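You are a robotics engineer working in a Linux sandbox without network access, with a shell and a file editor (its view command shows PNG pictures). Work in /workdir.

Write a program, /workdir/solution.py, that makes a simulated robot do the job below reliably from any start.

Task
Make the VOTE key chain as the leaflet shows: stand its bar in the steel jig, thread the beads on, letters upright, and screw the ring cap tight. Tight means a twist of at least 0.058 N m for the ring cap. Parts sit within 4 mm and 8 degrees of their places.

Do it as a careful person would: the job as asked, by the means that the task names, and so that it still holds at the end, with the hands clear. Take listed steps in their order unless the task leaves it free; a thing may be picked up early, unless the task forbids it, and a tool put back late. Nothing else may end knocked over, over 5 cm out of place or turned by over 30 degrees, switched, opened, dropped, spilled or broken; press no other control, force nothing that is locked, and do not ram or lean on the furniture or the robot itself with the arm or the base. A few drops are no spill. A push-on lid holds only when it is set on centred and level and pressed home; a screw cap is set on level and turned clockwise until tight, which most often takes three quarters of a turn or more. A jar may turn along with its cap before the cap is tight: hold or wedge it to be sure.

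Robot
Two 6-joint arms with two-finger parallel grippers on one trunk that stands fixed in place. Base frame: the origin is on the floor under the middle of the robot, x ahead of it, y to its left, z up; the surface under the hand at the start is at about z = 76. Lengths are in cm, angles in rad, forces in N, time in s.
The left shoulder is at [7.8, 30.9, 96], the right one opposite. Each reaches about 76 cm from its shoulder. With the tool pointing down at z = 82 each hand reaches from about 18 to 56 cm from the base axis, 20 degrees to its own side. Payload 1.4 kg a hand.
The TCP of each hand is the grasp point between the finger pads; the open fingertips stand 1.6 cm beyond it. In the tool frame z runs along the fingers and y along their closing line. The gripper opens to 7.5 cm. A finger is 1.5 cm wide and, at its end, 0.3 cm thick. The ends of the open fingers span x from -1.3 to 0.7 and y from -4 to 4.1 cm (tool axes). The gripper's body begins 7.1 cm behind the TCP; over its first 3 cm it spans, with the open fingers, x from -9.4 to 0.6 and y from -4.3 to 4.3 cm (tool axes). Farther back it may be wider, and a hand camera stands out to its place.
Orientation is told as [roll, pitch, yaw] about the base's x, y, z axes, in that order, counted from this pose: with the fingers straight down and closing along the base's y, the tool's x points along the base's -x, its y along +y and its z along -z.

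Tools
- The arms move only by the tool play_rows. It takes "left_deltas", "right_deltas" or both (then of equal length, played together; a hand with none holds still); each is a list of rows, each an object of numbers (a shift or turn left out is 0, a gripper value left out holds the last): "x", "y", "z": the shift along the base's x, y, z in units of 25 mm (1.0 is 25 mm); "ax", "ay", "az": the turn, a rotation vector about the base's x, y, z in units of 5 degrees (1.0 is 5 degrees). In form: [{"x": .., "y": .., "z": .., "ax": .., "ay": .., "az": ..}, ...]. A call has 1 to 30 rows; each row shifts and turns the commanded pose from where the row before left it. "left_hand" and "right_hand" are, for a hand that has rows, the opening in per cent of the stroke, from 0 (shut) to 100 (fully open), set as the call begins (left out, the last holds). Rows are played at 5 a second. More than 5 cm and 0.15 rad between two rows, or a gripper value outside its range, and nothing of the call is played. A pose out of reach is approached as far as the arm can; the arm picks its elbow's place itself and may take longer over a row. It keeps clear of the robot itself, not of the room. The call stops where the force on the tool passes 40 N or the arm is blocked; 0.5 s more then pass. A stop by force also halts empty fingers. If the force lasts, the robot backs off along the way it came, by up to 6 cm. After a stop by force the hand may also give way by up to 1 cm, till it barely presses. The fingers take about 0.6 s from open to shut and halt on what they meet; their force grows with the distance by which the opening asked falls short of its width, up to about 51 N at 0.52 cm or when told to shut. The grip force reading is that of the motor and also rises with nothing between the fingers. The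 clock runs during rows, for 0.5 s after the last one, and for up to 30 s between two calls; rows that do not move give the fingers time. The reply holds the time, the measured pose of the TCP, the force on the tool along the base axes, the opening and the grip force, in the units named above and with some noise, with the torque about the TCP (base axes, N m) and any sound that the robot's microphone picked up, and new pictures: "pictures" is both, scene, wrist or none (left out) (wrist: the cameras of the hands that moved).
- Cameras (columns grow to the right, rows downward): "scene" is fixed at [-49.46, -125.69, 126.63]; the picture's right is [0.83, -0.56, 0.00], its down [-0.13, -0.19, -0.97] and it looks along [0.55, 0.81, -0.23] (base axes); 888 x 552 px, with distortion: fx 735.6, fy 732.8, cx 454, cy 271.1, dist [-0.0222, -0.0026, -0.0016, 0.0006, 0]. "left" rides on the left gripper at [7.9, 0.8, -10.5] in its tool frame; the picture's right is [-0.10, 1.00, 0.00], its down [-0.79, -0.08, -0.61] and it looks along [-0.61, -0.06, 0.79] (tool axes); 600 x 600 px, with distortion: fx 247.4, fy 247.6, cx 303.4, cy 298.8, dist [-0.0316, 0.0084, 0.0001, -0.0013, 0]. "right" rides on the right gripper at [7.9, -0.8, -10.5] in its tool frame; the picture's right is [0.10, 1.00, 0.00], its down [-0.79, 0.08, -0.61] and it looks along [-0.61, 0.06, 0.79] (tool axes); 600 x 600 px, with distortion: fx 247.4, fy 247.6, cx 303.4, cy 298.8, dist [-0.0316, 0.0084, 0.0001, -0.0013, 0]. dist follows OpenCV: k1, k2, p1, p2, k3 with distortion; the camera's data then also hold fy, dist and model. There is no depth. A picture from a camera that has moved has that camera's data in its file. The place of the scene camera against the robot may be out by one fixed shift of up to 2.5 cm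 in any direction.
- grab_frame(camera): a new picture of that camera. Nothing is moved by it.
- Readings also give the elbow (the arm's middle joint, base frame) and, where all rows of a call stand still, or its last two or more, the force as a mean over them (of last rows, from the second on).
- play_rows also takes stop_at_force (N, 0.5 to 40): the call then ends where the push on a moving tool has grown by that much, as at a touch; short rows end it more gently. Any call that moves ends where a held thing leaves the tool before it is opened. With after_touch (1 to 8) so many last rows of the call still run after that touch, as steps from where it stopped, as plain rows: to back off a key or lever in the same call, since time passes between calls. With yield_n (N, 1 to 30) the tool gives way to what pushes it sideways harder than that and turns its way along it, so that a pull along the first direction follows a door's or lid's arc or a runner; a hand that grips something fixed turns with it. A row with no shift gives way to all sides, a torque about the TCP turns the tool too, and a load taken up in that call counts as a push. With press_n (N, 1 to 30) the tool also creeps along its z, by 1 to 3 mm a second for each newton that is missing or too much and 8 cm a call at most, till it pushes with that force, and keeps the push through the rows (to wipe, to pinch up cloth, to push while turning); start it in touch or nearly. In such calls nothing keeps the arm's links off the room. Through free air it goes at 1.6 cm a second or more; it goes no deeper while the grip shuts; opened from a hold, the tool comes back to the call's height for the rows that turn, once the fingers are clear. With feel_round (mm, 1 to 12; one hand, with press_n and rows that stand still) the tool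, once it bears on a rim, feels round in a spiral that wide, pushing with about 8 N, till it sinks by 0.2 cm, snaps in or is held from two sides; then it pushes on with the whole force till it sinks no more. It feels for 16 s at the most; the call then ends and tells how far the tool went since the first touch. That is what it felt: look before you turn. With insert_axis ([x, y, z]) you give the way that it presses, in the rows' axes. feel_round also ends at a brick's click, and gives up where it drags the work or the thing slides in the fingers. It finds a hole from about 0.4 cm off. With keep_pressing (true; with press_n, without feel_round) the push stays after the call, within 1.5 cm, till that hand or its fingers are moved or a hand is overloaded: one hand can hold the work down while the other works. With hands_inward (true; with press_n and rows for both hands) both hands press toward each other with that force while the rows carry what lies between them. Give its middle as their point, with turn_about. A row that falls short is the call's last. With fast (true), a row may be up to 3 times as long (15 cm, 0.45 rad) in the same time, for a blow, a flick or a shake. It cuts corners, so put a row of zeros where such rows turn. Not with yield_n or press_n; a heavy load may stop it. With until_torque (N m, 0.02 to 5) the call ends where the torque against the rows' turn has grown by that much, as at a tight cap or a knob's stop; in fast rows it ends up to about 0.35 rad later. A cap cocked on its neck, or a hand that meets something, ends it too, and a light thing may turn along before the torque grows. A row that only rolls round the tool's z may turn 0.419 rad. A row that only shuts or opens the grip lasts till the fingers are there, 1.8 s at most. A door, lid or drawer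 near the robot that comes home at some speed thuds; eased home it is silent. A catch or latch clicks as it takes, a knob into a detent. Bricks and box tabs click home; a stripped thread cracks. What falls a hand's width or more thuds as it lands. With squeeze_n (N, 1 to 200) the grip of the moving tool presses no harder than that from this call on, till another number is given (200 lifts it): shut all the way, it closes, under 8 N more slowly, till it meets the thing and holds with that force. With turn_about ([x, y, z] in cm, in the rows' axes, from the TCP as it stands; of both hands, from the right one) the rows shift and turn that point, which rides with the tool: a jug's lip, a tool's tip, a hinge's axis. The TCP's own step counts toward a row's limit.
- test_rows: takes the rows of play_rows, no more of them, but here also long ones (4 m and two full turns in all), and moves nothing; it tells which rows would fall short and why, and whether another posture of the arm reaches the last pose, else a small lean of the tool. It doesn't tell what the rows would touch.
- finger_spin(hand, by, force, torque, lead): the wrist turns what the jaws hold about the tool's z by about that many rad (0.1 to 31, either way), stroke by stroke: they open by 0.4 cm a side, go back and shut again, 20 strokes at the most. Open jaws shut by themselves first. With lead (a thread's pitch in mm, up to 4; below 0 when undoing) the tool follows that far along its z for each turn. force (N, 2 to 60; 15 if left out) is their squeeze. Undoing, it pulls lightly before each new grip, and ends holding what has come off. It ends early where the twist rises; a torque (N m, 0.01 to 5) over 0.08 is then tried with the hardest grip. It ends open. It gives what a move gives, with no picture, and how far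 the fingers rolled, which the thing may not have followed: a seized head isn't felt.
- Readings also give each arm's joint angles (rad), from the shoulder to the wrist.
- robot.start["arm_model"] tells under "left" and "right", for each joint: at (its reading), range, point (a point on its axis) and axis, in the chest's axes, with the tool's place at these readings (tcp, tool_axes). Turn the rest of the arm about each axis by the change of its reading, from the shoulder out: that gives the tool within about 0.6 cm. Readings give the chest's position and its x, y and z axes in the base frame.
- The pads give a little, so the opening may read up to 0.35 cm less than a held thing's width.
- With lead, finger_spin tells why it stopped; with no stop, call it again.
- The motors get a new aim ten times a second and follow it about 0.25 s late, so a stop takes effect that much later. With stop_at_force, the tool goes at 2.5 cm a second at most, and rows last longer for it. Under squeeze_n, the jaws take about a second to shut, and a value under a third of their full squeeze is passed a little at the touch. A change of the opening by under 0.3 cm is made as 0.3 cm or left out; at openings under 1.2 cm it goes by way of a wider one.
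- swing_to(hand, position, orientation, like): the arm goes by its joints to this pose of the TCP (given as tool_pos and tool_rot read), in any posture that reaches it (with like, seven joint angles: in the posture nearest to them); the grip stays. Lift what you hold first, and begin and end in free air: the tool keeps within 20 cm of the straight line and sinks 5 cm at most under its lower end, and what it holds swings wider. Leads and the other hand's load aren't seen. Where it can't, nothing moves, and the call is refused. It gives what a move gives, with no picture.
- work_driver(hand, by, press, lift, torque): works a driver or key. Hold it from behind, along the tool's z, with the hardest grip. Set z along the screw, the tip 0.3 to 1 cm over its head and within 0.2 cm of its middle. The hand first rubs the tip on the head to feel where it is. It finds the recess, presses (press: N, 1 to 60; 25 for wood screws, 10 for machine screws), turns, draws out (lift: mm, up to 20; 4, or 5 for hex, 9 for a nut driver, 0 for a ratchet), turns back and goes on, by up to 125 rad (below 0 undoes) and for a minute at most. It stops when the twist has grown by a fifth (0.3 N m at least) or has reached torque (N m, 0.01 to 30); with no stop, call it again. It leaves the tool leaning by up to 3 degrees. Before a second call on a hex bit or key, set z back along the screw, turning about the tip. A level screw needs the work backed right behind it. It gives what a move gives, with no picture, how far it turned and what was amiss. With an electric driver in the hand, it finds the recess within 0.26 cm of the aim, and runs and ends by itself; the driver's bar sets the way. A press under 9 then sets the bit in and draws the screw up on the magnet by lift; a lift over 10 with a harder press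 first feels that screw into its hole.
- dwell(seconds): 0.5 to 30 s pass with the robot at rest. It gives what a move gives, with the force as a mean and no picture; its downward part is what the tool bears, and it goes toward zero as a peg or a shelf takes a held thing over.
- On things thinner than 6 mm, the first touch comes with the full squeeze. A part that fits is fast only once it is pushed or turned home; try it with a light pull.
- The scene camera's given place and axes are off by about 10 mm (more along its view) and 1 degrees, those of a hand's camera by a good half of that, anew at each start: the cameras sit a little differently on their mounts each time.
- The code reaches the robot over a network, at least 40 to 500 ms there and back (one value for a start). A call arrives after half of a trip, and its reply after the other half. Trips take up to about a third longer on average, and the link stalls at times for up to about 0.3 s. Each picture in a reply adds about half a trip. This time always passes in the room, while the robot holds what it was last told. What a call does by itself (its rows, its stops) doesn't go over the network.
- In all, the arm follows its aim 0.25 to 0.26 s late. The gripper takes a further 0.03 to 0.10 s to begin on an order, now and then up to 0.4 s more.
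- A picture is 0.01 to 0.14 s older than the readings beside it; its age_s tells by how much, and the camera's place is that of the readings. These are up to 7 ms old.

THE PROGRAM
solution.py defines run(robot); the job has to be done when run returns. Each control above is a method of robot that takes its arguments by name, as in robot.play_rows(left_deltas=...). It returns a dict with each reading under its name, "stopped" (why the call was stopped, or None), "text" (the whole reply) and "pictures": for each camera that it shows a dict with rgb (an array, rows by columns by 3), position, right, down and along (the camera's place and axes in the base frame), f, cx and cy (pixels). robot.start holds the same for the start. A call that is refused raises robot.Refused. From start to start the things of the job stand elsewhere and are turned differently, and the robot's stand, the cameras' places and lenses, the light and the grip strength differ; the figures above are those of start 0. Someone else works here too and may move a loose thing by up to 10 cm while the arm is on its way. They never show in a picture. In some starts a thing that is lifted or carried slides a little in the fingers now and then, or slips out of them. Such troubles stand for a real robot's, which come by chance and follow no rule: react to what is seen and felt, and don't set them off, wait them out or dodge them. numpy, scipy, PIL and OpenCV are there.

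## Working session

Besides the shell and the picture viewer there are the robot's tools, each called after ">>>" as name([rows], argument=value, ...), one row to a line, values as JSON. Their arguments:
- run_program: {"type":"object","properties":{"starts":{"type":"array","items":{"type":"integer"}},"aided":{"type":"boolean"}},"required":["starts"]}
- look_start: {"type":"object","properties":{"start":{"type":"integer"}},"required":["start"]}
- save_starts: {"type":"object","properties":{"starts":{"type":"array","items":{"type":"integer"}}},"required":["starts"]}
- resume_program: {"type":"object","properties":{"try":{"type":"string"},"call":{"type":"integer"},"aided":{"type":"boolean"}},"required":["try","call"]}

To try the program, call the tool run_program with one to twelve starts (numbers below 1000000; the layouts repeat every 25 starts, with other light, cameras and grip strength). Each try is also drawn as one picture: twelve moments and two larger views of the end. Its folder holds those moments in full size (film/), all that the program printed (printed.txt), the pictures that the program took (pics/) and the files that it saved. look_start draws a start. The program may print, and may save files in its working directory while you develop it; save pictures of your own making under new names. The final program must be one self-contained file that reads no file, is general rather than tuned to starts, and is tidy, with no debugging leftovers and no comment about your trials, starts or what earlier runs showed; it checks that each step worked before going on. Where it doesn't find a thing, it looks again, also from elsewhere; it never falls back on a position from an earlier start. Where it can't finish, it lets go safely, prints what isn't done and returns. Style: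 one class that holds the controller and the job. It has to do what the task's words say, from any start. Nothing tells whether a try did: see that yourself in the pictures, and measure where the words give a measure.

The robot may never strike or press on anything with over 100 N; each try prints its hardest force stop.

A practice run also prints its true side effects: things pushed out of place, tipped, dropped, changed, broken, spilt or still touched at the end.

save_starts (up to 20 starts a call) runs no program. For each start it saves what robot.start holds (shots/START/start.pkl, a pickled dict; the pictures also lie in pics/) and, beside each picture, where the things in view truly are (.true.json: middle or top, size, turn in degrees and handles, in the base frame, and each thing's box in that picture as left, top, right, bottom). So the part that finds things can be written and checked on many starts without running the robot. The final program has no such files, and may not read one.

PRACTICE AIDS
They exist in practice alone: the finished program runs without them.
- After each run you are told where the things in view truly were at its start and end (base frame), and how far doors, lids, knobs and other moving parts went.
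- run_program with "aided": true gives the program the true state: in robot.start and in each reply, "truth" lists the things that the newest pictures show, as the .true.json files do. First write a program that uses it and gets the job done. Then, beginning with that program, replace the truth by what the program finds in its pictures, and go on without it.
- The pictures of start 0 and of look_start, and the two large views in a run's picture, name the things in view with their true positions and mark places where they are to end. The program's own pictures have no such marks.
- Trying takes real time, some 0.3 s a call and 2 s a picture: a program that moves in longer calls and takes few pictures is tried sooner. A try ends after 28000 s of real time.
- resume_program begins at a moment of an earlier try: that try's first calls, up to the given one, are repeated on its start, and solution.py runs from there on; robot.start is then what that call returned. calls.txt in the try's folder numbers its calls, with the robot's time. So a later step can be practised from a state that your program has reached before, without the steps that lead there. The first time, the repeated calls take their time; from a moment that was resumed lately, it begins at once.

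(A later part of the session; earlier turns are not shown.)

```bash
cd /workdir; cat dev/p2.py
```

```text
# ---------------------------------------------------------------- the parts
# A bead's frame lies in its middle with z up its hole, the bar's and the cap's under their feet with the ring in
# the xz plane, and the board's and the jig's in the middle of their tops with x along them.

CUBE, BALL, BALL_HALF, BORE, SINK = 0.85, 0.9, 0.7, 0.26, 0.06
BOARD, JIG, SOCKET, SOCKET_DEPTH = (25.0, 10.0, 0.8), (8.0, 6.0, 2.2), 0.66, 1.4
LEAFLET, LEAFLET_LEAN, BLOCK, BLOCK_AT = (42.0, 30.4), rad(18), (3.3, 3.3, 1.2), (-9.8, -2.6, 0.0)
PEGS = [(x, y, 0.0) for x in (9.8, 3.4, -3.0) for y in (-2.6, 2.6)] + [(-9.8, 2.6, 0.0)]
FOOT, BAR_LENGTH, SHAFT = (1.2, 1.2, 2.4), 12.8, 0.2
BARREL, BARREL_LENGTH, DOME, RING, RING_HEIGHT, WIRE = 0.64, 1.1, 0.92, 1.35, 2.8, 0.13
# How far the cap sinks over the bar's tip by itself, how much farther when screwed, and how much a turn.
CAP_MOUTH, THREAD, PITCH = 0.52, 0.33, 0.085
# Tightening the cap turns the beads a little clockwise with it, so the cubes go on this far ahead of square.
AHEAD = rad(2.0)
# Boxes (middle, size) that cover each kind of part.
SOLIDS = {"cube": [((0, 0, 0), (1.7, 1.7, 1.7))], "jig": [((0, 0, -JIG[2] / 2), JIG)],
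          "round": [((0, 0, 0), (1.6, 1.6, 0.8)), ((0, 0, 0), (1.1, 1.1, 1.4))],
          "bar": [((0, 0, FOOT[2] / 2), FOOT), ((0, 0, BAR_LENGTH / 2), (0.5, 0.5, BAR_LENGTH))],
          "cap": [((0, 0, 0.7), (1.3, 1.3, 1.4)), ((0, 0, RING_HEIGHT), (3.0, 0.25, 3.0))]}
# The letters' outlines, anticlockwise, and whether they are lighter (1) or darker (-1) than their beads.
OVAL = np.array([(np.cos(a), np.sin(a)) for a in np.arange(12) * np.pi / 6])
LETTERS = {
    "T": (1, [[(-.15, -.6), (.15, -.6), (.15, .26), (.5, .26), (.5, .6), (-.5, .6), (-.5, .26), (-.15, .26)]]),
    "V": (1, [[(-.15, -.6), (.15, -.6), (.56, .6), (.26, .6), (0, -.23), (-.26, .6), (-.56, .6)]]),
    "E": (-1, [[(-.38, -.55), (.4, -.55), (.4, -.33), (-.13, -.33), (-.13, -.11), (.33, -.11), (.33, .11),
                (-.13, .11), (-.13, .33), (.4, .33), (.4, .55), (-.38, .55)]]),
    "O": (-1, [OVAL * 0.58, OVAL[::-1] * 0.35])}


def kind_of(name):
    return "cube" if name in LETTERS else name.split()[-1]


def half_height(bead):
    return CUBE if bead in LETTERS else BALL_HALF


def seat_height(name):
    """How high a part's frame lies over the bar's underside once it is put on."""
    if name not in BEADS:
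        return {"bar": 0.0, "cap": BAR_LENGTH - CAP_MOUTH}[name]
    return FOOT[2] + sum(2 * half_height(below) for below in BEADS[:BEADS.index(name)]) + half_height(name)


def body_of(name, T):
    """The middle of a part's thickest piece."""
    return apply(T, SOLIDS[kind_of(name)][0][0])


def corners_of(name):
    signs = np.array(list(itertools.product((-0.5, 0.5), (-0.5, 0.5), np.linspace(-0.5, 0.5, 5))))
    return np.vstack([signs * size + centre for centre, size in SOLIDS[kind_of(name)]])


# A model is a function of the eye's place in the part's frame. It gives the edges seen from there, as rows of
# point, direction, weight of "lighter on its left" and weight of "an edge either way".

def edge(a, b, gap, light=0.0, plain=1.0):
    a, b = np.asarray(a, float), np.asarray(b, float)
    count = max(1, round(norm(b - a) / gap))
    along = (np.arange(count)[:, None] + 0.5) / count
    return np.hstack([a + along * (b - a), np.tile(np.r_[(b - a) / count, light, plain], (count, 1))])


def outline(points, gap, light=0.0, plain=1.0):
    return np.vstack([edge(a, b, gap, light, plain) for a, b in zip(points, np.roll(points, -1, axis=0))])


def circle(centre, axis, radius, count, light=0.0, plain=1.0):
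    """A circle, anticlockwise as seen from where axis points."""
    axis = unit(np.asarray(axis, float))
    u = unit(np.cross(axis, [0.31, 0.83, 0.47]))
    v = np.cross(axis, u)
    angles = np.arange(count)[:, None] * 2 * np.pi / count
    spokes, ways = np.cos(angles) * u + np.sin(angles) * v, np.cos(angles) * v - np.sin(angles) * u
    return np.hstack([centre + radius * spokes, ways * radius * 2 * np.pi / count, np.tile([light, plain], (count, 1))])


def box_edges(eye, centre, size, gap, rim=(0.0, 1.0), brim=(0.0, 0.4), rounding=0.0):
    """A box's edges, with one pair of weights for its outline and one for edges between two faces in view."""
    half, centre, rows = np.array(size) / 2, np.array(centre, float), []
    for k, (i, j) in enumerate(((1, 2), (2, 0), (0, 1))):
        for si, sj in itertools.product((-1, 1), repeat=2):
            seen = int(si * (eye[i] - centre[i]) > half[i]) + int(sj * (eye[j] - centre[j]) > half[j])
            if seen:
                middle, way = centre.copy(), np.eye(3)[k] * (half[k] - 2 * rounding)
                middle[[i, j]] += si * (half[i] - 0.3 * rounding), sj * (half[j] - 0.3 * rounding)
                inside = centre + (seen == 2) * half[2] * UP
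                way *= 1 if np.cross(way, inside - middle) @ (eye - middle) > 0 else -1
                weights = rim if seen == 1 else (0.0, brim[1]) if k == 2 else brim
                rows.append(edge(middle - way, middle + way, gap, *weights))
    return rows


def rod_edges(eye, low, high, radius, gap):
    """The two sides of a round rod on the z axis."""
    side = radius * unit(np.cross(UP, eye))
    return [edge(s * side + low * UP, s * side + high * UP, gap) for s in (-1, 1)]


@functools.cache
def cube_faces(letter):
    """Each face's normal and the edges of what is on it."""
    light, loops = LETTERS[letter]
    faces = [(s * UP, circle(s * (CUBE - SINK) * UP, s * UP, BORE, 10, -1.5, 0.0)) for s in (-1, 1)]
    for k in range(4):
        R = rz(k * np.pi / 2)
        strokes = [outline(np.c_[np.full(len(loop), CUBE), loop] @ R.T, 0.2, light, 0.0) for loop in loops]
        faces.append((R[:, 0], np.vstack(strokes)))
    return faces


def blank_model(eye):
    return np.vstack(box_edges(eye, (0, 0, 0), [2 * CUBE] * 3, 0.28, rounding=0.13))


def cube_model(letter, eye):
    faces = [rows for normal, rows in cube_faces(letter) if normal @ unit(eye - CUBE * normal) > 0.2]
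    return np.vstack(faces + [blank_model(eye)])


def lump_model(eye):
    return circle(np.zeros(3), eye, 0.93, 20)


def round_model(eye):
    rim = circle(np.zeros(3), eye, BALL, 32)
    rows = [rim[np.abs(rim[:, 2]) < BALL_HALF]]
    for s in (-1, 1):
        flat = circle(s * BALL_HALF * UP, s * UP, np.sqrt(BALL ** 2 - BALL_HALF ** 2), 16)
        rows.append(flat[(flat[:, :2] @ eye[:2] + flat[:, 2] * eye[2]) * np.sign(s * eye[2]) < 0])
        if s * unit(eye)[2] > 0.25:
            rows.append(circle(s * (BALL_HALF - SINK) * UP, s * UP, BORE, 12, -2.0, 0.0))
    return np.vstack(rows)


def cap_model(eye):
    wire = circle(RING_HEIGHT * UP, (0, 1, 0), RING, 28)
    wire = wire[wire[:, 2] > RING_HEIGHT - RING + 0.1]
    rows = rod_edges(eye, 0.05, BARREL_LENGTH, BARREL, 0.25)
    for s in (-1, 1):
        side = wire.copy()
        side[:, :3] += s * WIRE * unit(np.cross(wire[:, 3:6], eye - wire[:, :3]))
        side[:, 7] = 0.7
        rows.append(side)
    rim, dome = circle(np.zeros(3), UP, BARREL - 0.02, 16), circle(DOME * UP, eye - DOME * UP, BARREL, 16)
    rows += [rim if eye[2] < 0 else rim[rim[:, :2] @ eye[:2] > 0], dome[dome[:, 2] > DOME + 0.05]]
    if unit(eye)[2] < -0.25:
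        rows.append(circle(0.05 * UP, -UP, 0.22, 8, -1.0, 0.0))
    return np.vstack(rows)


def bar_model(hidden, eye, covered=FOOT[2]):
    """The bar with its foot hidden up to that height, and its shaft up to covered."""
    rows = rod_edges(eye, covered + 0.2, BAR_LENGTH - 0.15, SHAFT, 0.4)
    tip = circle((BAR_LENGTH - SHAFT) * UP, eye - BAR_LENGTH * UP, SHAFT, 12, 0.0, 2.0)
    rows.append(tip[tip[:, 2] > BAR_LENGTH - SHAFT])
    if hidden < FOOT[2]:
        size = (FOOT[0], FOOT[1], FOOT[2] - hidden)
        rows += box_edges(eye, (0, 0, (hidden + FOOT[2]) / 2), size, 0.2, (-0.9, 0.1), (0.0, 0.1), 0.04)
    return np.vstack(rows)


def stack_model(beads, covered, eye):
    """The bar's upper end and, counting for less, the beads near it: pairs of model and pose on the bar."""
    rows = [bar_model(FOOT[2], eye, covered)]
    for model, T in beads:
        part = model(apply(inv(T), eye))
        rows.append(np.c_[apply(T, part[:, :3]), part[:, 3:6] @ T[:3, :3].T, 0.3 * part[:, 6:]])
    return np.vstack(rows)


def jig_model(eye, empty=True):
    rows = box_edges(eye, (0, 0, -JIG[2] / 2), JIG, 0.5, brim=(0.0, 1.0), rounding=0.12)
    rows = [part for part in rows if part[:, 2].max() > -0.2]
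    square = SOCKET * np.array([(1, 1, 0), (-1, 1, 0), (-1, -1, 0), (1, -1, 0)])
    return np.vstack(rows + [outline(square, 0.25, -1.5, 0.5)] * empty)


def board_model(eye):
    return np.vstack(box_edges(eye, (0, 0, -BOARD[2] / 2), BOARD, 0.6, (-0.5, 0.5), (1.0, 0.0), 0.1))


def block_model(eye):
    return np.vstack(box_edges(eye, BLOCK_AT + BLOCK[2] / 2 * UP, BLOCK, 0.4, brim=(0.0, 1.0), rounding=0.12))


def leaflet_model(eye):
    """The sheet and its dark picture, in a frame on its foot with x toward its back."""
    half, height = LEAFLET[0] / 2, LEAFLET[1]
    sheet = [(0, half, 0.4), (0, -half, 0.4), (0, -half, height), (0, half, height)]
    picture = [(0, -5.45, 1.7), (0, -14.55, 1.7), (0, -14.55, 8.4), (0, -5.45, 8.4)]
    return np.vstack([outline(sheet, 1.5, 0.0, 0.3), outline(picture, 0.6, -1.0, 0.0)])


def model_of(name):
    if name in LETTERS:
        return functools.partial(cube_model, name)
    return {"round": round_model, "cap": cap_model, "jig": jig_model, "bar": functools.partial(bar_model, 0.0)}[kind_of(name)]


# ---------------------------------------------------------------- fitting models to pictures

LOOSE, SLIDING = (0.5, 0.5, 0.5, 0.8, 0.8, 0.8), (0.0, 0.0, 0.3, 0.8, 0.8, 0.0)


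def sight_axes(view, place):
    """The directions to the right, downward and away, as a view shows a place."""
    away = unit(place - view.T[:3, 3])
    right = unit(np.cross(view.T[:3, 1], away))
    return np.array([right, np.cross(away, right), away])


def extent(model, view, T):
    """The middle and the radius of a model, in its own frame."""
    points = model(apply(inv(T), view.T[:3, 3]))[:, :3]
    middle = (points.min(0) + points.max(0)) / 2
    return middle, norm(points - middle, axis=1).max()


def close_up(view, centre, reach, blur):
    """A view's surroundings of centre, squarely seen, as a field of edge directions blurred by blur."""
    eye = view.T[:3, 3]
    far = norm(centre - eye)
    pixel = far / view.lens[0][0, 0]
    step = max(blur / 1.5, pixel / 1.6)
    x, y, z = sight_axes(view, centre)
    grid = np.arange(-int(reach / step), int(reach / step) + 1) * step
    pixels = project(view, centre + grid[None, :, None] * x + grid[:, None, None] * y).astype(np.float32)
    source = view.rgb if step < 1.2 * pixel else cv2.GaussianBlur(view.rgb, (0, 0), 0.5 * step / pixel)
    image = cv2.remap(source, pixels, None, cv2.INTER_CUBIC).astype(np.float32)
    clear = cv2.remap(view.clear, pixels, None, cv2.INTER_NEAREST)
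    clear = cv2.erode(clear, np.ones((3, 3), np.uint8))
    if clear.mean() < 0.15:
        return None
    soft = max(0.45 * blur, 0.45 * pixel)
    image /= image[clear > 0].mean() + 10
    spread = np.hypot(soft, pixel) / step
    image = cv2.GaussianBlur(image, (0, 0), soft / step) - cv2.GaussianBlur(image, (0, 0), 2.3 * spread)
    gx, gy = (cv2.Sobel(image, cv2.CV_32F, *order, scale=0.31 * spread) for order in ((1, 0), (0, 1)))
    xx, yy, xy = (cv2.transform(a * b, np.full((1, 3), 1 / 3)) for a, b in ((gx, gx), (gy, gy), (gx, gy)))
    strength = np.sqrt(xx + yy) + 1e-6
    lx, ly = (cv2.transform(g, np.array([[0.3, 0.5, 0.2]])) for g in (gx, gy))
    plain, signed = clear / (strength * (strength + 0.12)), clear / (np.hypot(lx, ly) + 0.2)
    field = cv2.merge([(xx - yy) * plain, 2 * xy * plain, lx * signed, ly * signed])
    if blur > pixel:
        field = cv2.GaussianBlur(field, (0, 0), 0.6 * blur / step)
    return Record(field=field, clear=clear, eye=eye, axes=np.array([x, y, z]), focal=far / step,
                  middle=(len(grid) - 1) / 2, weight=1 / (far + 5))


def agreement(model, patches, T, Rs, ps):
    """How well the model agrees with the close-ups, from about -1 to 1, at each of many poses near T."""
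    total, mass = np.zeros(len(ps)), 1e-9
    for patch in patches:
        rows = model(apply(inv(T), patch.eye))
        local = (apply(T, rows[:, :3]) - patch.eye) @ patch.axes.T
        way = rows[:, 3:6] @ (patch.axes @ T[:3, :3]).T
        flat = way[:, :2] - way[:, 2:] * local[:, :2] / local[:, 2:]
        length = norm(flat, axis=1) + 1e-9
        nx, ny = flat[:, 1] / length, -flat[:, 0] / length
        mix = np.c_[rows[:, 7] * (nx * nx - ny * ny), rows[:, 7] * 2 * nx * ny, rows[:, 6] * nx, rows[:, 6] * ny]
        spots = np.float32(rows[:, :3]) @ np.float32(patch.axes @ Rs).transpose(0, 2, 1)
        spots += np.float32((ps - patch.eye) @ patch.axes.T)[:, None]
        pixels = spots[..., :2] * (np.float32(patch.focal) / spots[..., 2:]) + np.float32(patch.middle)
        values = cv2.remap(patch.field, pixels, None, cv2.INTER_LINEAR)
        total += patch.weight * (values.reshape(len(ps), -1) @ np.float32(mix * length[:, None]).ravel())
        seen = sample(patch.clear, local[:, :2] * patch.focal / local[:, 2:] + patch.middle)
        mass += patch.weight * (length * (np.abs(rows[:, 6]) + rows[:, 7])) @ (0.15 + 0.85 * seen)
    return total / mass


def close_ups(views, centre, reach, blur):
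    return [patch for view in views if (patch := close_up(view, centre, reach, blur))]


def fit(model, views, T, sway=LOOSE, blurs=(0.2, 0.1, 0.05), trust=0.012):
    """The model's pose near T and its agreement there; sway tells how far it may well be turned and shifted from T."""
    pivot, size = extent(model, views[0], T)
    random, mean, weights = np.random.default_rng(0), np.zeros(6), np.log(16.5 / np.arange(1, 17))
    weights /= weights.sum()

    def poses(tries):
        steps = np.atleast_2d(tries) * sway
        Rs = Rotation.from_rotvec(steps[:, :3]).as_matrix() @ T[:3, :3]
        return Rs, apply(T, pivot) + steps[:, 3:] - Rs @ pivot

    found, patches = T, []
    for blur in blurs:
        patches = close_ups(views, apply(found, pivot), 1.15 * size + 4 * blur + 0.3, blur)
        cover = np.diag(np.minimum(1.0, np.repeat([0.9 * blur / size, 0.8 * blur], 3) / (np.array(sway) + 1e-9)) ** 2)
        for _ in range(9 if blur == blurs[-1] else 6):
            steps = random.standard_normal((32, 6)) @ np.linalg.cholesky(cover + 1e-10 * np.eye(6)).T
            steps = np.vstack([steps, -steps])
            doubt = trust * np.log1p(((mean + steps) ** 2).sum(1) / 3)
            best = steps[np.argsort(doubt - agreement(model, patches, found, *poses(mean + steps)))[:len(weights)]]
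            mean, cover = mean + weights @ best, 0.35 * cover + 0.65 * (best.T * weights) @ best
            found = pose(*(part[0] for part in poses(mean)))
    return found, agreement(model, patches, found, *poses(mean))[0]


def track(model, view, T, shifts, trust=0.0):
    """The best shift of a model from T, within two given shifts either way, and its agreement there."""
    middle, size = extent(model, view, T)
    coarse, fine = (close_ups([view], apply(T, middle), 1.15 * size + 1.4, blur) for blur in (0.1, 0.05))
    best = np.zeros(2)
    for patches, line, weight in ((coarse + fine, np.linspace(-1, 1, 25), trust), (fine, np.linspace(-0.12, 0.12, 13), 0.0)):
        tries = best + np.array(list(itertools.product(line, line)))
        scores = agreement(model, patches, T, np.broadcast_to(T[:3, :3], (len(tries), 3, 3)), T[:3, 3] + tries @ shifts)
        k = np.argmax(scores - 0.1 * (tries ** 2).sum(1) - weight * np.log1p((norm(tries @ shifts, axis=1) / 0.15) ** 2))
        best = tries[k]
    return best @ shifts, scores[k]


def misplacement(view, mark, across, upward, least=0.19):
    """The shift that makes a view show a mark just where it is thought to be, or None if it doesn't show it."""
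    right, down, _ = sight_axes(view, apply(mark.T, mark.point))
    shift, score = track(mark.model, view, mark.T, np.array([across * right, upward * down]))
    return -shift if score > least + 0.17 * norm(shift) else None


def aligned(model, views, T):
    """The views, each shifted by the little that makes it show a model just at T."""
    shifts = [track(model, view, T, 0.4 * sight_axes(view, T[:3, 3])[:2])[0] for view in views]
    return [Record(**dict(vars(view), T=shifted(view.T, -shift))) for view, shift in zip(views, shifts)]


def turn_seen(model, views, T):
    """By how much a bead is turned from T about the vertical, by views that may each be placed a little off."""
    turns = rad(np.arange(-16, 17))
    scores = -0.001 * np.abs(turns)
    for patch in close_ups(aligned(model, views, T), T[:3, 3], 2.4, 0.05):
        places = T[:3, 3] + grid_of(0.1, 0.025)[:, :2] @ patch.axes[:2]
        for k, turn in enumerate(turns):
            R = rz(turn) @ T[:3, :3]
            scores[k] += agreement(model, [patch], pose(R, T[:3, 3]), np.tile(R, (len(places), 1, 1)), places).max()
    return turns[scores.argmax()]


def masked(view, points):
    """The view without what lies within the outline of these points."""
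    clear = cv2.fillConvexPoly(view.clear.copy(), cv2.convexHull(np.int32(np.round(project(view, points)))), 0)
    return Record(**dict(vars(view), clear=clear))


def best_of(model, views, centre, turns, shifts, blur, keep, pivot=(0, 0, 0), reach=3.0):
    """The few best poses that have one of these rotations and the pivot at one of these shifts from centre."""
    patches, found = close_ups(views, centre, reach, blur), []
    for R in turns:
        T = pose(R, centre - R @ pivot)
        scores = agreement(model, patches, T, np.broadcast_to(R, (len(shifts), 3, 3)), T[:3, 3] + shifts)
        found.append((scores.max(), shifted(T, shifts[scores.argmax()])))
    return [T for _, T in sorted(found, key=lambda pair: -pair[0])[:keep]]


def grid_of(reach, step, heights=(0.0,)):
    line = np.arange(-reach, reach + 1e-6, step)
    return np.array(list(itertools.product(line, line, heights)))


def views_of(views, centre, count, reach=1.0):
    """The nearest views that show centre unhidden, from sides as different as there are."""
    ring = centre + reach * np.vstack([np.zeros(3), np.eye(3)[:2], -np.eye(3)[:2]])
    options = [view for view in views if sample(view.clear, project(view, ring)).mean() > 0.7]
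    chosen = []
    while options and len(chosen) < count:
        def cost(view):
            sight = view.T[:3, 3] - centre
            apart = min([angle_between(sight, other.T[:3, 3] - centre) for other in chosen] + [0.5])
            return np.log(norm(sight)) - apart + 2 * max(0.0, 0.45 - unit(sight)[2])
        chosen.append(options.pop(int(np.argmin([cost(view) for view in options]))))
    return chosen


def plan_view(views, low, high, height, step, share=0.5):
    """The plane at this height from above (rows along x), white balanced, and the place of each of its pixels."""
    xs, ys = np.arange(low[0], high[0], step), np.arange(low[1], high[1], step)
    places = np.stack(np.broadcast_arrays(xs[:, None], ys[None, :], height), axis=-1)
    layers, merits = [], []
    for view in views:
        pixels = project(view, places).astype(np.float32)
        sight = view.T[:3, 3] - places
        far = norm(sight, axis=-1)
        merit = cv2.remap(view.clear, pixels, None, cv2.INTER_NEAREST) * (sight[..., 2] / far) ** 3 / far ** 2
        layers.append(cv2.remap(view.rgb, pixels, None, cv2.INTER_LINEAR) / white_of(view))
        merits.append(np.float32(merit))
    merits = np.array(merits)
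    merits = np.where(merits >= share * merits.max(0), merits, 0) + 1e-12
    return sum(layer * merit[..., None] for layer, merit in zip(layers, merits)) / merits.sum(0)[..., None], places


def white_of(view):
    """The colour that the bench and the leaflet have in a view."""
    colours = view.rgb[::6, ::6][view.clear[::6, ::6] > 0].astype(np.float32)
    light = colours.min(1)
    return np.median(colours[light >= np.percentile(light, 70)], axis=0)
```

```bash
cd /workdir; cat dev/p2b.py; cat dev/wrap.py; cat dev/build.sh; cat dev/inhand.py
```

```text
# ---------------------------------------------------------------- finding things on the bench

CUBE_SIDES = np.array([np.eye(3), rx(np.pi)] + [rz(k * np.pi / 2) @ rx(np.pi / 2) for k in range(4)])


def blobs(mask, places):
    """The places (x, y) of each patch of a mask, the largest first."""
    labels, count = ndimage.label(mask)
    return sorted((places[labels == k + 1][:, :2] for k in range(count)), key=len, reverse=True)


def rectangle(points):
    """The middle, length, breadth and heading of the smallest rectangle round points."""
    middle, (a, b), angle = cv2.minAreaRect(np.float32(points))
    return np.array(middle), max(a, b), min(a, b), rad(angle) + (np.pi / 2 if b > a else 0.0)


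def opened(mask, size):
    return cv2.morphologyEx(np.uint8(mask), cv2.MORPH_OPEN, np.ones((size, size), np.uint8))


def find_board(views):
    """The pose of the wooden board, or None."""
    top = TABLE + BOARD[2]
    image, places = plan_view(views, *BENCH, top, 0.2)
    wood = (image[..., 0] - image[..., 2]) / (image.sum(-1) + 0.1) > 0.1
    for patch in blobs(opened(wood, 9), places):
        middle, length, breadth, yaw = rectangle(patch)
        if abs(length - BOARD[0]) < 3 and abs(breadth - BOARD[1]) < 2.5:
            T = pose(rz(yaw), [*middle, top])
            T = fit(board_model, views_of(views, T[:3, 3], 10, 4.0), T, blurs=(0.8, 0.5, 0.3, 0.15, 0.1))[0]
            ends = [T, T @ pose(rz(np.pi))]
            blocks = [fit(block_model, views_of(views, apply(end, BLOCK_AT), 6), end, (0, 0, 0, 0.1, 0.1, 0.1))[1]
                      for end in ends]
            return ends[int(np.argmax(blocks))]
    return None


def find_table(views):
    """A frame on the table's front edge with x away from the robot, and rows (x, y, how far it is bare all round)."""
    image, places = plan_view(views, *BENCH, TABLE, 0.25)
    light, tint = image.mean(-1), (image[..., 0] - image[..., 2]) / (image.sum(-1) + 0.1)
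    labels, _ = ndimage.label(opened((light > 0.6) & (np.abs(tint) < 0.06), 5))
    bare = (labels > 0) & (np.bincount(labels.ravel())[labels] > 2400)
    front = places[bare.argmax(0), np.arange(bare.shape[1])][bare.any(0)]
    slope, start = stats.siegelslopes(front[:, 0], front[:, 1])
    room = 0.25 * ndimage.distance_transform_edt(np.pad(bare, 1))[1:-1, 1:-1]
    return pose(rz(-np.arctan(slope)), [start, 0.0, TABLE]), np.c_[places[::4, ::4, :2].reshape(-1, 2), room[::4, ::4].ravel()]


def triangulate(views, pairs):
    """The places of matched features that were seen from clearly different directions."""
    places = []
    for i, j, rays_i, rays_j in pairs:
        A, B = views[i].T, views[j].T
        a, b, base = rays_i @ A[:3, :3].T, rays_j @ B[:3, :3].T, B[:3, 3] - A[:3, 3]
        cosine = (a * b).sum(1)
        along = (a @ base - cosine * (b @ base)) / (1 - cosine ** 2 + 1e-9)
        good = (np.abs(epipolar(A, B, rays_i, rays_j)[0]) < 0.8) & (cosine < np.cos(rad(10))) & (along > 3)
        places.append((A[:3, 3] + a * along[:, None])[good])
    return np.vstack(places)


def find_plane(points, normal, within, width):
    """The unit normal, near the given one, and the points of the plane that holds most of the points."""
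    random, best = np.random.default_rng(0), points[:0]
    for a, b, c in points[random.integers(len(points), size=(600, 3))]:
        tried = unit(np.cross(b - a, c - a))
        if abs(tried @ normal) > np.cos(within):
            best = max(best, points[np.abs((points - a) @ tried) < width], key=len)
    if len(best) < 20:
        return None, best
    for _ in range(3):
        middle = best.mean(0)
        found = np.linalg.eigh(np.cov(best.T))[1][:, 0]
        best = points[np.abs((points - middle) @ found) < width]
    return found * np.sign(found @ normal), best


def find_leaflet(views, points, board):
    """The pose of the leaflet that stands behind the board, or None."""
    behind = points - board[:3, 3]
    behind = points[(behind[:, 0] > 0) & (behind[:, 0] < 30) & (behind[:, 2] > 1) & (behind[:, 2] < 32)]
    normal, sheet = find_plane(behind, ry(LEAFLET_LEAN)[:, 0], 0.4, 0.25) if len(behind) > 20 else (None, None)
    if normal is None:
        return None
    R = rz(heading(normal)) @ ry(LEAFLET_LEAN)
    foot = sheet.mean(0) - R[:, 2] * (sheet[:, 2].mean() - TABLE) / R[2, 2]
    middle = np.array([0.0, 0.0, 10.0])
    seen = views_of(views, foot + R @ middle, 8, 4.0)
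    shifts = np.outer(np.arange(-16, 16, 0.3), R[:, 1])
    T = best_of(leaflet_model, seen, foot + R @ middle, [R], shifts, 0.5, 1, middle, 38.0)[0]
    return fit(leaflet_model, seen, T, SLIDING, blurs=(0.4, 0.2))[0]


def sweep(model, views, tiles, turns, heights, blur, size):
    """Poses on square tiles of the bench where a thing of this size seems to be, the likeliest first."""
    shifts, found = grid_of(TILE / 2, blur, heights), []
    for centre in tiles:
        patches = close_ups(views_of(views, centre, 6), centre, 0.8 * TILE + size, blur)
        for R in turns if len(patches) > 1 else ():
            scores = agreement(model, patches, pose(R, centre), np.broadcast_to(R, (len(shifts), 3, 3)), centre + shifts)
            found += [(scores[k], pose(R, centre + shifts[k])) for k in np.argsort(-scores)[:150] if scores[k] > 0.1]
    poses = []
    for _, T in sorted(found, key=lambda pair: -pair[0]):
        if all(np.hypot(*(T[:2, 3] - other[:2, 3])) > 1.3 * size for other in poses):
            poses.append(T)
    return poses


def best_fit(model, views, options, **how):
    return max((fit(model, views, T, **how) for T in options), key=lambda found: found[1], default=(None, -1.0))


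def find_jig(views, tiles, empty, guesses):
    """The jig's pose, at one of the guesses or on the tiles, and how well it fits."""
    model, turns = functools.partial(jig_model, empty=empty), [rz(a) for a in rad(np.arange(0, 180, 15))]

    def options():
        yield from guesses
        yield from sweep(model, views, tiles, turns, (TABLE + JIG[2] - tiles[0][2],), 0.5, 5.0)[:12]

    best = (None, -1.0)
    for T in options():
        if len(seen := views_of(views, T[:3, 3], 7, 2.0)) > 1:
            best = max(best, fit(model, seen, T, SLIDING, blurs=(0.4, 0.2, 0.1, 0.06)), key=lambda found: found[1])
        if best[1] > 0.42:
            break
    return best


def colour_at(views, centre):
    """The white-balanced colour of a bead's body at centre."""
    colours = []
    for view in views:
        spots = [circle(centre, view.T[:3, 3] - centre, radius, 16)[:, :3] for radius in (0.4, 0.65)]
        colours.append(sample(view.rgb, project(view, np.vstack(spots))) / white_of(view))
    return np.vstack(colours)


def kinds_for(colours):
    """The kinds of part that may show these colours."""
    red, green, blue = (colours / (colours.sum(1, keepdims=True) + 0.05)).T
    if np.mean((red > 0.5) & (green < 0.26)) > 0.25:
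        return ["T"]
    if np.mean(blue > 0.43) > 0.25:
        return ["V"]
    if np.mean(colours.max(1) < 0.22) > 0.45:
        return ["bar", "O", "E"]
    return ["E"] if np.mean(blue < 0.16) > 0.4 else ["round", "O", "cap", "E"]


def search(name, views, centre):
    """The pose of a part that lies, stands or leans with its body near centre, and how well it fits."""
    model, kind = model_of(name), kind_of(name)
    near, close = grid_of(0.4, 0.2, (-0.4, 0.0, 0.4)), grid_of(0.1, 0.1, (-0.1, 0.0, 0.1))
    if kind == "cube":
        leans = [np.eye(3)] + [rz(a) @ rx(rad(25)) @ rz(-a) for a in rad(np.arange(0, 360, 60))]
        turns = [lean @ rz(a) for lean in leans for a in rad(np.arange(0, 90, 15))]
        blanks = [fit(blank_model, views, T, blurs=(0.15,))[0] for T in best_of(blank_model, views, centre, turns, near, 0.2, 3)]
        options = [T for blank in blanks
                   for T in best_of(model, views, blank[:3, 3], blank[:3, :3] @ CUBE_SIDES, close, 0.12, 2)]
        return best_fit(model, views, options)
    if kind == "round":
        turns = [np.eye(3)] + [rz(a) @ rx(rad(tilt)) for tilt, step in ((25, 60), (50, 30), (78, 18))
                               for a in rad(np.arange(0, 360, step))]
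        options = best_of(model, views, centre, turns, grid_of(0.5, 0.1), 0.12, 4)
        return best_fit(model, views, options, sway=(0.5, 0.5, 0.5, 0.3, 0.3, 0.07), blurs=(0.12, 0.06))
    if kind == "cap":
        turns = [rz(a) @ rx(rad(tilt)) @ rz(rad(roll)) for a in rad(np.arange(0, 360, 15))
                 for tilt, roll in ((0, 0), (80, 0), (98, 0), (113, 0), (95, -25), (95, 25))]
        options = [T for body in (0.7, RING_HEIGHT)
                   for T in best_of(model, views, centre, turns, near * 1.5, 0.22, 3, body * UP, 5.0)]
        return best_fit(model, views, options)
    turns = [rz(a) for a in rad(np.arange(0, 90, 15))] + [rz(a) @ rx(np.pi / 2 + 0.04) for a in rad(np.arange(0, 360, 6))]
    model = functools.partial(bar_model, BLOCK[2])
    options = [T for body in (1.0, 1.8) for T in best_of(model, views, centre, turns, near, 0.25, 2, body * UP, 13.0)]
    return best_fit(model, views, options)


def best_first(finds):
    return sorted(finds, key=lambda find: -find.score)


def squared_up(name, T):
    """T without its tilt, where the part rests nearly flat on one of its faces."""
    axes = T[:3, :3].T if kind_of(name) == "cube" else T[None, :3, 2]
    axis = axes[np.abs(axes[:, 2]).argmax()]
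    axis = axis * np.sign(axis[2])
    within = {"cube": 10, "round": 14}.get(kind_of(name), 5)
    return pose(turn_onto(axis, UP) @ T[:3, :3], T[:3, 3]) if angle_between(axis, UP) < rad(within) else T
import os; os.environ['OMP_NUM_THREADS']='1'; os.environ['OPENBLAS_NUM_THREADS']='1'
import sys,time,pickle,traceback,glob; sys.path.insert(0,'/workdir/dev')
import main as M
from main import *
cv2.setNumThreads(1)
np.set_printoptions(suppress=True,precision=2,linewidth=200)
K6=np.array([57.3]*3+[1]*3)
NAMES={'V':'blue v bead','O':'silver o bead','T':'red t bead','E':'gold e bead','round':'round bead','cap':'ring cap','jig':'beading jig','bar':'key chain bar'}
S=Record(calls=0,depth=0,t=0,truth=[],all={},ov=0,draw=False,f=None,snaps=0,ck=False,job=None)
def log(*a):
    if S.f is None: S.f=open('log.txt','a')
    print('%4d %6.1f c%5.1f'%(S.calls,S.t,time.process_time()),'  '*S.depth,*a,file=S.f,flush=True)
def draw(v,model,T,half,n=200,c=None,T0=None):
    c=T[:3,3] if c is None else c
    d=unit(c-v.T[:3,3]); r=unit(np.cross(d,UP)); dn=np.cross(d,r); g=np.linspace(-half,half,n)
    im=cv2.remap(v.rgb,project(v,c+g[None,:,None]*r+g[:,None,None]*dn).astype(np.float32),None,cv2.INTER_CUBIC)
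    for TT,col in ((T0,(255,0,255)),(T,(0,255,0))):
      if model and TT is not None:
        rows=model(apply(inv(TT),v.T[:3,3])); L=(apply(TT,rows[:,:3])-v.T[:3,3])@np.array([r,dn,d]).T
        uv=(L[:,:2]/L[:,2:]*norm(c-v.T[:3,3])+half)/(2*half)*(n-1)
        for p in uv[::2 if col[0] else 1]:
            if abs(p).max()<3000: cv2.circle(im,tuple(np.int32(p*16)),10,col,-1,cv2.LINE_AA,4)
    return im
def mname(m): return getattr(m,'__name__',None) or m.func.__name__+str(m.args)
_fit=M.fit
def fit_logged(model,views,T,*a,**k):
    R,s=_fit(model,views,T,*a,**k)
    if model is board_model and len(views)>10: log('BOARD s=%.2f'%s,between(T,R)*K6,np.array([agreement(model,close_ups([v],R[:3,3],16,0.1),R,R[None,:3,:3],R[None,:3,3])[0] for v in views]))
    if S.draw and sys._getframe(1).f_code.co_name not in('<listcomp>','<genexpr>','search','best_fit','find_jig'):
        p=model(apply(inv(R),views[0].T[:3,3]))[:,:3]; mid=(p.min(0)+p.max(0))/2; half=norm(p-mid,axis=1).max()+0.7
        S.ov+=1; ims=[draw(v,model,R,half,220,apply(R,mid),T) for v in views[:3]]
        im=np.ascontiguousarray(np.hstack(ims)); cv2.putText(im,'%d %.2f'%(S.ov,s),(3,14),0,0.5,(255,120,0),1,cv2.LINE_AA)
        cv2.imwrite('ov%03d.jpg'%S.ov,im[:,:,::-1],[cv2.IMWRITE_JPEG_QUALITY,92])
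        log('fit ov%d'%S.ov,mname(model),''.join(v.hand[0] for v in views),'s=%.2f'%s,'turn',between(T,R)[:3]*57.3,'shift',apply(R,mid)-apply(T,mid))
    return R,s
M.fit=fit_logged
_track=M.track
def track_logged(model,view,T,shifts,*a,**k):
    d,s=_track(model,view,T,shifts,*a,**k); R=shifted(T,d)
    if S.draw:
        mid,half=extent(model,view,R); S.ov+=1
        im=np.ascontiguousarray(draw(view,model,R,half+0.7,220,apply(R,mid),T)); cv2.putText(im,'%d %.2f'%(S.ov,s),(3,14),0,0.5,(255,120,0),1,cv2.LINE_AA)
        cv2.imwrite('ov%03d.jpg'%S.ov,im[:,:,::-1],[cv2.IMWRITE_JPEG_QUALITY,92])
        log('fit ov%d'%S.ov,mname(model)[:22],view.hand[0],'s=%.2f'%s,'turn 0.0','shift',d*10,'rda',sight_axes(view,apply(T,mid))@d*10)
    return d,s
M.track=track_logged
S.drops=[]; RNG=np.random.default_rng()
def drop(f,k):
    h='left' if 'left_deltas' in k else 'right'; l=S.job.load[h]; rows=k[h+'_deltas']
    if l is None or l.seated or l.name not in S.drops or len(k)>1 or len(rows)<4 or RNG.random()>0.4: return f(**k)
    S.drops.remove(l.name); n=int(RNG.integers(1,len(rows)))
    f(**{h+'_deltas':rows[:n]}); f(**{h+'_deltas':[{}],h+'_hand':min(100,(S.job.width(h)+0.8)*100/STROKE)})
    r=dict(f(**{h+'_deltas':[{}]*3,h+'_hand':0.0})); r['stopped']='the held thing left the tool'; log('!! DROP',l.name,r[h+'_tool_pos']); print('DROP',l.name,r[h+'_tool_pos'])
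    return r
class Proxy:
    def __init__(s,robot): s.r=robot; s.start=robot.start; s.Refused=robot.Refused; s.note(robot.start)
    def note(s,r):
        S.t=r.get('time_s',S.t)
        if r.get('truth'):
            S.truth=[t for t in r['truth'] if 'centre' in t]
            for t in S.truth: S.all[t['name'],tuple(np.round(np.array(t['centre'][:2])/2))]=t
    def __getattr__(s,n):
        f=getattr(s.r,n)
        def g(**k):
            r=drop(f,k) if n=='play_rows' and S.drops else f(**k); S.calls+=1; s.note(r)
            if n!='grab_frame':
                h='left' if 'left_deltas' in k and 'right_deltas' not in k else k.get('hand','right')
                if S.draw or r.get('stopped'): log('>',n[:4],h[0],len(k.get(h+'_deltas',[])),{a:(round(b,2) if isinstance(b,float) else b) for a,b in k.items() if 'deltas' not in a} or '','p',np.array(r[h+'_tool_pos']),'tr',np.round((S.job.command[h][:3,3]-r[h+'_tool_pos'])*10).astype(int) if S.job else '','F',np.array(r[h+'_wrist_force']),'M',np.array(r[h+'_ft_torque']),'w',r[h+'_width'],r[h+'_finger_force'],r.get('stopped') or '',[l for l in r['text'].split('\n') if 'sound' in l or 'hear' in l] or '')
            elif S.draw: log('>snap',k['camera'])
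            return r
        return g
def tr(name):
    return [t for t in S.truth if t['name']==NAMES[name.split()[-1]]]
def trs(*names): return ' | '.join('%s %s y%s t%s'%(n,np.array(t['centre']),t.get('yaw'),t.get('tilt')) for n in names for t in tr(n))
def brief(x):
    if isinstance(x,np.ndarray):
        if x.shape==(4,4): return '[%s z%s]'%(x[:3,3],x[:3,2])
        return str(x) if x.size<7 else 'arr'
    if isinstance(x,(list,tuple)): return '(%s)'%','.join(map(brief,x)) if len(x)<4 or isinstance(x[0],str) else 'list%d'%len(x)
    if isinstance(x,Record): return '{%s}'%' '.join('%s=%s'%(k,brief(v)) for k,v in vars(x).items() if k in('hand','key','grasp','to','final','opening','name','cost','kind','score','place'))
    if isinstance(x,set): return "set"
    if isinstance(x,float): return '%.2f'%x
    return mname(x) if callable(x) else str(x)
QUIET={'judge_distance','missing','is_vacant','enter','located','seat','skew','mark_shift','outlook','whim','snap','eye','joints','tool_at','tool','joints_to_read','slack','width','play','joint_path','line_path','obstacles','is_held','room','other_balls','effort','holds_at','held_pose','carrying','snap','slide','tiles','travel','route','viewpoint','anchored','settle','grip','spots','try_travel','move','shift_views','backward','lower','inspect','balls','holds','bar_tip','tried','run','work'}
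def wrapm(n,f):
    def g(self,*a,**k):
        log(n,*map(brief,a)); S.depth+=1
        if n=='survey': S.draw=False
        try: r=f(self,*a,**k)
        except Exception as e:
            if S.depth==1: log('!!',repr(e),'@','>'.join(x.name for x in traceback.extract_tb(e.__traceback__) if x.name!='g')); S.draw=True
            raise
        finally: S.depth-=1
        if r is not None and r is not True: log(' =',n,brief(r))
        if n in('see_load','confirm','sight_load') and S.truth:
            nm=self.load[a[0]].name if n!='confirm' else a[0]
            log('   truth',belief(self,nm,self.held_pose(a[0]) if n!='confirm' else self.parts[nm]),'|',belief(self,'bar',self.parts['bar']) if self.mounted else '')
        if n=='survey':
            r0=compare(self); S.draw=True
        if n in('survey','thread','stand_bar','set_cap') and S.ck: save(self,n+str(len(self.mounted))+'_%d'%S.calls)
        if n in('thread','stand_bar','set_cap','screw_cap','square_up') and S.truth: log('   TRUTH',' | '.join(belief(self,m,self.parts[m]) for m in ['jig']+self.mounted))
        return r
    return g
for n,f in list(vars(KeyChainJob).items()):
    if callable(f) and not n.startswith('_') and n not in QUIET: setattr(KeyChainJob,n,wrapm(n,f))
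def gauge(j):
    tb=[t for k,t in S.all.items() if k[0]=='bead board']
    if not tb: return None
    tb=tb[0]; dy=wrap(heading(j.board[:3,0])-rad(tb['yaw']),np.pi)
    return pose(rz(dy),j.board[:3,3]*[1,1,0])@pose(p=-np.array(tb['centre'])*[1,1,0])
def mid(n,T): return apply(T,{'bar':(0,0,6.4),'cap':(0,0,2.15),'jig':(0,0,-1.1)}.get(n,(0,0,0)))
def belief(j,n,T):
    if getattr(j,'G',None) is None or not tr(n): return ''
    t=min(tr(n),key=lambda t:norm(mid(n,T)-apply(j.G,t['centre'])))
    return '%s%s y%s t%s err%s dyaw%.0f tilt%.0f'%(n,np.array(t['centre']),t.get('yaw'),t.get('tilt'),np.round((mid(n,T)-apply(j.G,t['centre']))*10,1),np.degrees(wrap(heading(T[:3,0])-heading(j.G[:3,0])-rad(t.get('yaw') or 0),np.pi/2)),np.degrees(np.arccos(min(1,T[2,2]))))
_snap=KeyChainJob.snap
def snap(self,hand):
    v=_snap(self,hand)
    if S.draw:
        d=dict(vars(v)); d['rgb']=cv2.imencode('.png',v.rgb,[cv2.IMWRITE_PNG_COMPRESSION,1])[1]; d['clear']=cv2.imencode('.png',v.clear)[1]
        pickle.dump(dict(view=d,truth=S.truth,G=getattr(self,'G',None),parts=self.parts,load=self.load,tools={h:self.tool(h) for h in HANDS},widths={h:self.width(h) for h in HANDS},mounted=self.mounted),open('v%04d.pkl'%S.calls,'wb'))
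    return v
KeyChainJob.snap=snap
def save(j,tag):
    d={k:v for k,v in vars(j).items() if k not in('robot','views','pairs','high')}
    d['reply']={k:v for k,v in d['reply'].items() if k!='pictures'}
    pickle.dump((d,S.calls,S.ov),open('ck_%s.pkl'%tag,'wb')); log('CHECKPOINT',tag,'call',S.calls)
def defaults(d):
    d.setdefault('mounted',[]); d.setdefault('lead',{h:np.zeros(3) for h in HANDS}); d.setdefault('calibrated',True)
    return dict(dict(misses=[],looks_left=dict.fromkeys(LETTERS,4),bias={h:np.zeros(3) for h in HANDS},placed=len(d['mounted']),turned=0.0,tight=False,attempt=(None,None),setbacks=collections.Counter(),random=np.random.default_rng(0)),**d)
def restore(robot,path):
    j=KeyChainJob.__new__(KeyChainJob); d,S.calls,ov=pickle.load(open(path,'rb')); vars(j).update(defaults(d)); j.views=[]; j.pairs=[]; j.high=[]
    j.robot=Proxy(robot); S.job=j; S.ck=S.draw=True
    if 'right_tool_pos' in robot.start: j.reply=robot.start
    return j
def fresh(robot):
    S.ck=True
    S.job=KeyChainJob(Proxy(robot)); return S.job
def compare(j):
    tb=[t for k,t in S.all.items() if k[0]=='bead board']
    if not tb: return
    tb=tb[0]; dy=wrap(heading(j.board[:3,0])-rad(tb['yaw']),np.pi)
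    G=pose(rz(dy),j.board[:3,3]*[1,1,0])@pose(p=-np.array(tb['centre'])*[1,1,0]); out=[]
    A,B=[],[]
    for n,T in j.parts.items():
        t=min((t['centre'] for k,t in S.all.items() if k[0]==NAMES[n.split()[-1]]),key=lambda c:norm(mid(n,T)-apply(G,c)),default=None)
        if t is not None and n!='cap' and norm(mid(n,T)-apply(G,t))<0.8: A+=[t]*(1+2*(n=='jig')); B+=[mid(n,T)]*(1+2*(n=='jig'))
    if len(A)>4 and np.ptp(np.array(A)[:,:2],axis=0).max()>8:
        A,B=np.array(A)*[1,1,0],np.array(B)*[1,1,0]; a,b=A-A.mean(0),B-B.mean(0)
        R=rz(np.arctan2(np.cross(a,b)[:,2].sum(),(a*b).sum())); G=pose(R,B.mean(0)-R@A.mean(0))
    for n,T in j.parts.items():
        c=apply(T,{'bar':(0,0,6.4),'cap':(0,0,2.15),'jig':(0,0,-1.1)}.get(n,(0,0,0)))
        e=min((c-apply(G,t['centre']) for k,t in S.all.items() if k[0]==NAMES[n.split()[-1]]),key=norm,default=np.full(3,9.))
        out.append('%s %s'%(n,np.round(e*10).astype(int)))
    j.G=G; log('ERR mm',' '.join(out)); return ' '.join(out)
def guarded(f):
    def run(robot):
        try: f(robot)
        except Exception: log(traceback.format_exc()); print(traceback.format_exc()[-400:])
        print('calls',S.calls,'t %.0f cpu %.0f'%(S.t,time.process_time()))
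    return run
cd /workdir/dev; cat p1.py p2.py p2b.py p3.py p4.py $(ls p5.py p6.py p7.py 2>/dev/null) > main.py; python3 -c "import main"
# in-hand orientation test on dumped own views of held cubes
from replay import *
def rival(model,view,T,axis):
    right,down,_=sight_axes(view,T[:3,3])
    turns=[R for a in rad(np.arange(-30,46,15)) for R in rot(a*axis)@T[:3,:3]@CUBE_SIDES if angle_between(R[:,2],T[:3,2])>rad(25)]
    shifts=np.array([a*right+b*down for a in(-0.1,0,0.1) for b in np.arange(-0.6,0.61,0.1)])
    return max((track(model,view,R,np.array([0.2*right,0.2*down]))[1],k,R) for k,R in enumerate(best_of(model,[view],T[:3,3],turns,shifts,0.1,2)))
for run in sys.argv[1:]:
    seen=set(); out=[]
    for d in dumps(run):
        v=d.view; l=d.load[v.hand]
        if l is None or l.name not in LETTERS or (l.name,l.grasp.key,d.call//25) in seen: continue
        seen.add((l.name,l.grasp.key,d.call//25)); T=d.tools[v.hand]@l.T; model=model_of(l.name)
        right,down,_=sight_axes(v,T[:3,3]); sh,s=track(model,v,T,np.array([0.25*right,0.8*down]),0.05); T=shifted(T,sh); t0=time.time()
        s2,_,R=rival(model,v,T,d.tools[v.hand][:3,1]); t=truth_of(d,l.name,T)
        bad=t is not None and abs(t['tilt']-np.degrees(np.arccos(T[2,2])))>20 and abs(180-t['tilt']-np.degrees(np.arccos(T[2,2])))>20*(l.name=='O')
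        out.append('%s%d %.2f/%.2f/%d%s'%(l.name,d.call,s,s2,np.degrees(angle_between(R[:3,2],T[:3,2])),' BAD'*int(bad)))
    print(run,' | '.join(out),'%.2fs'%(time.time()-t0),flush=True)
```

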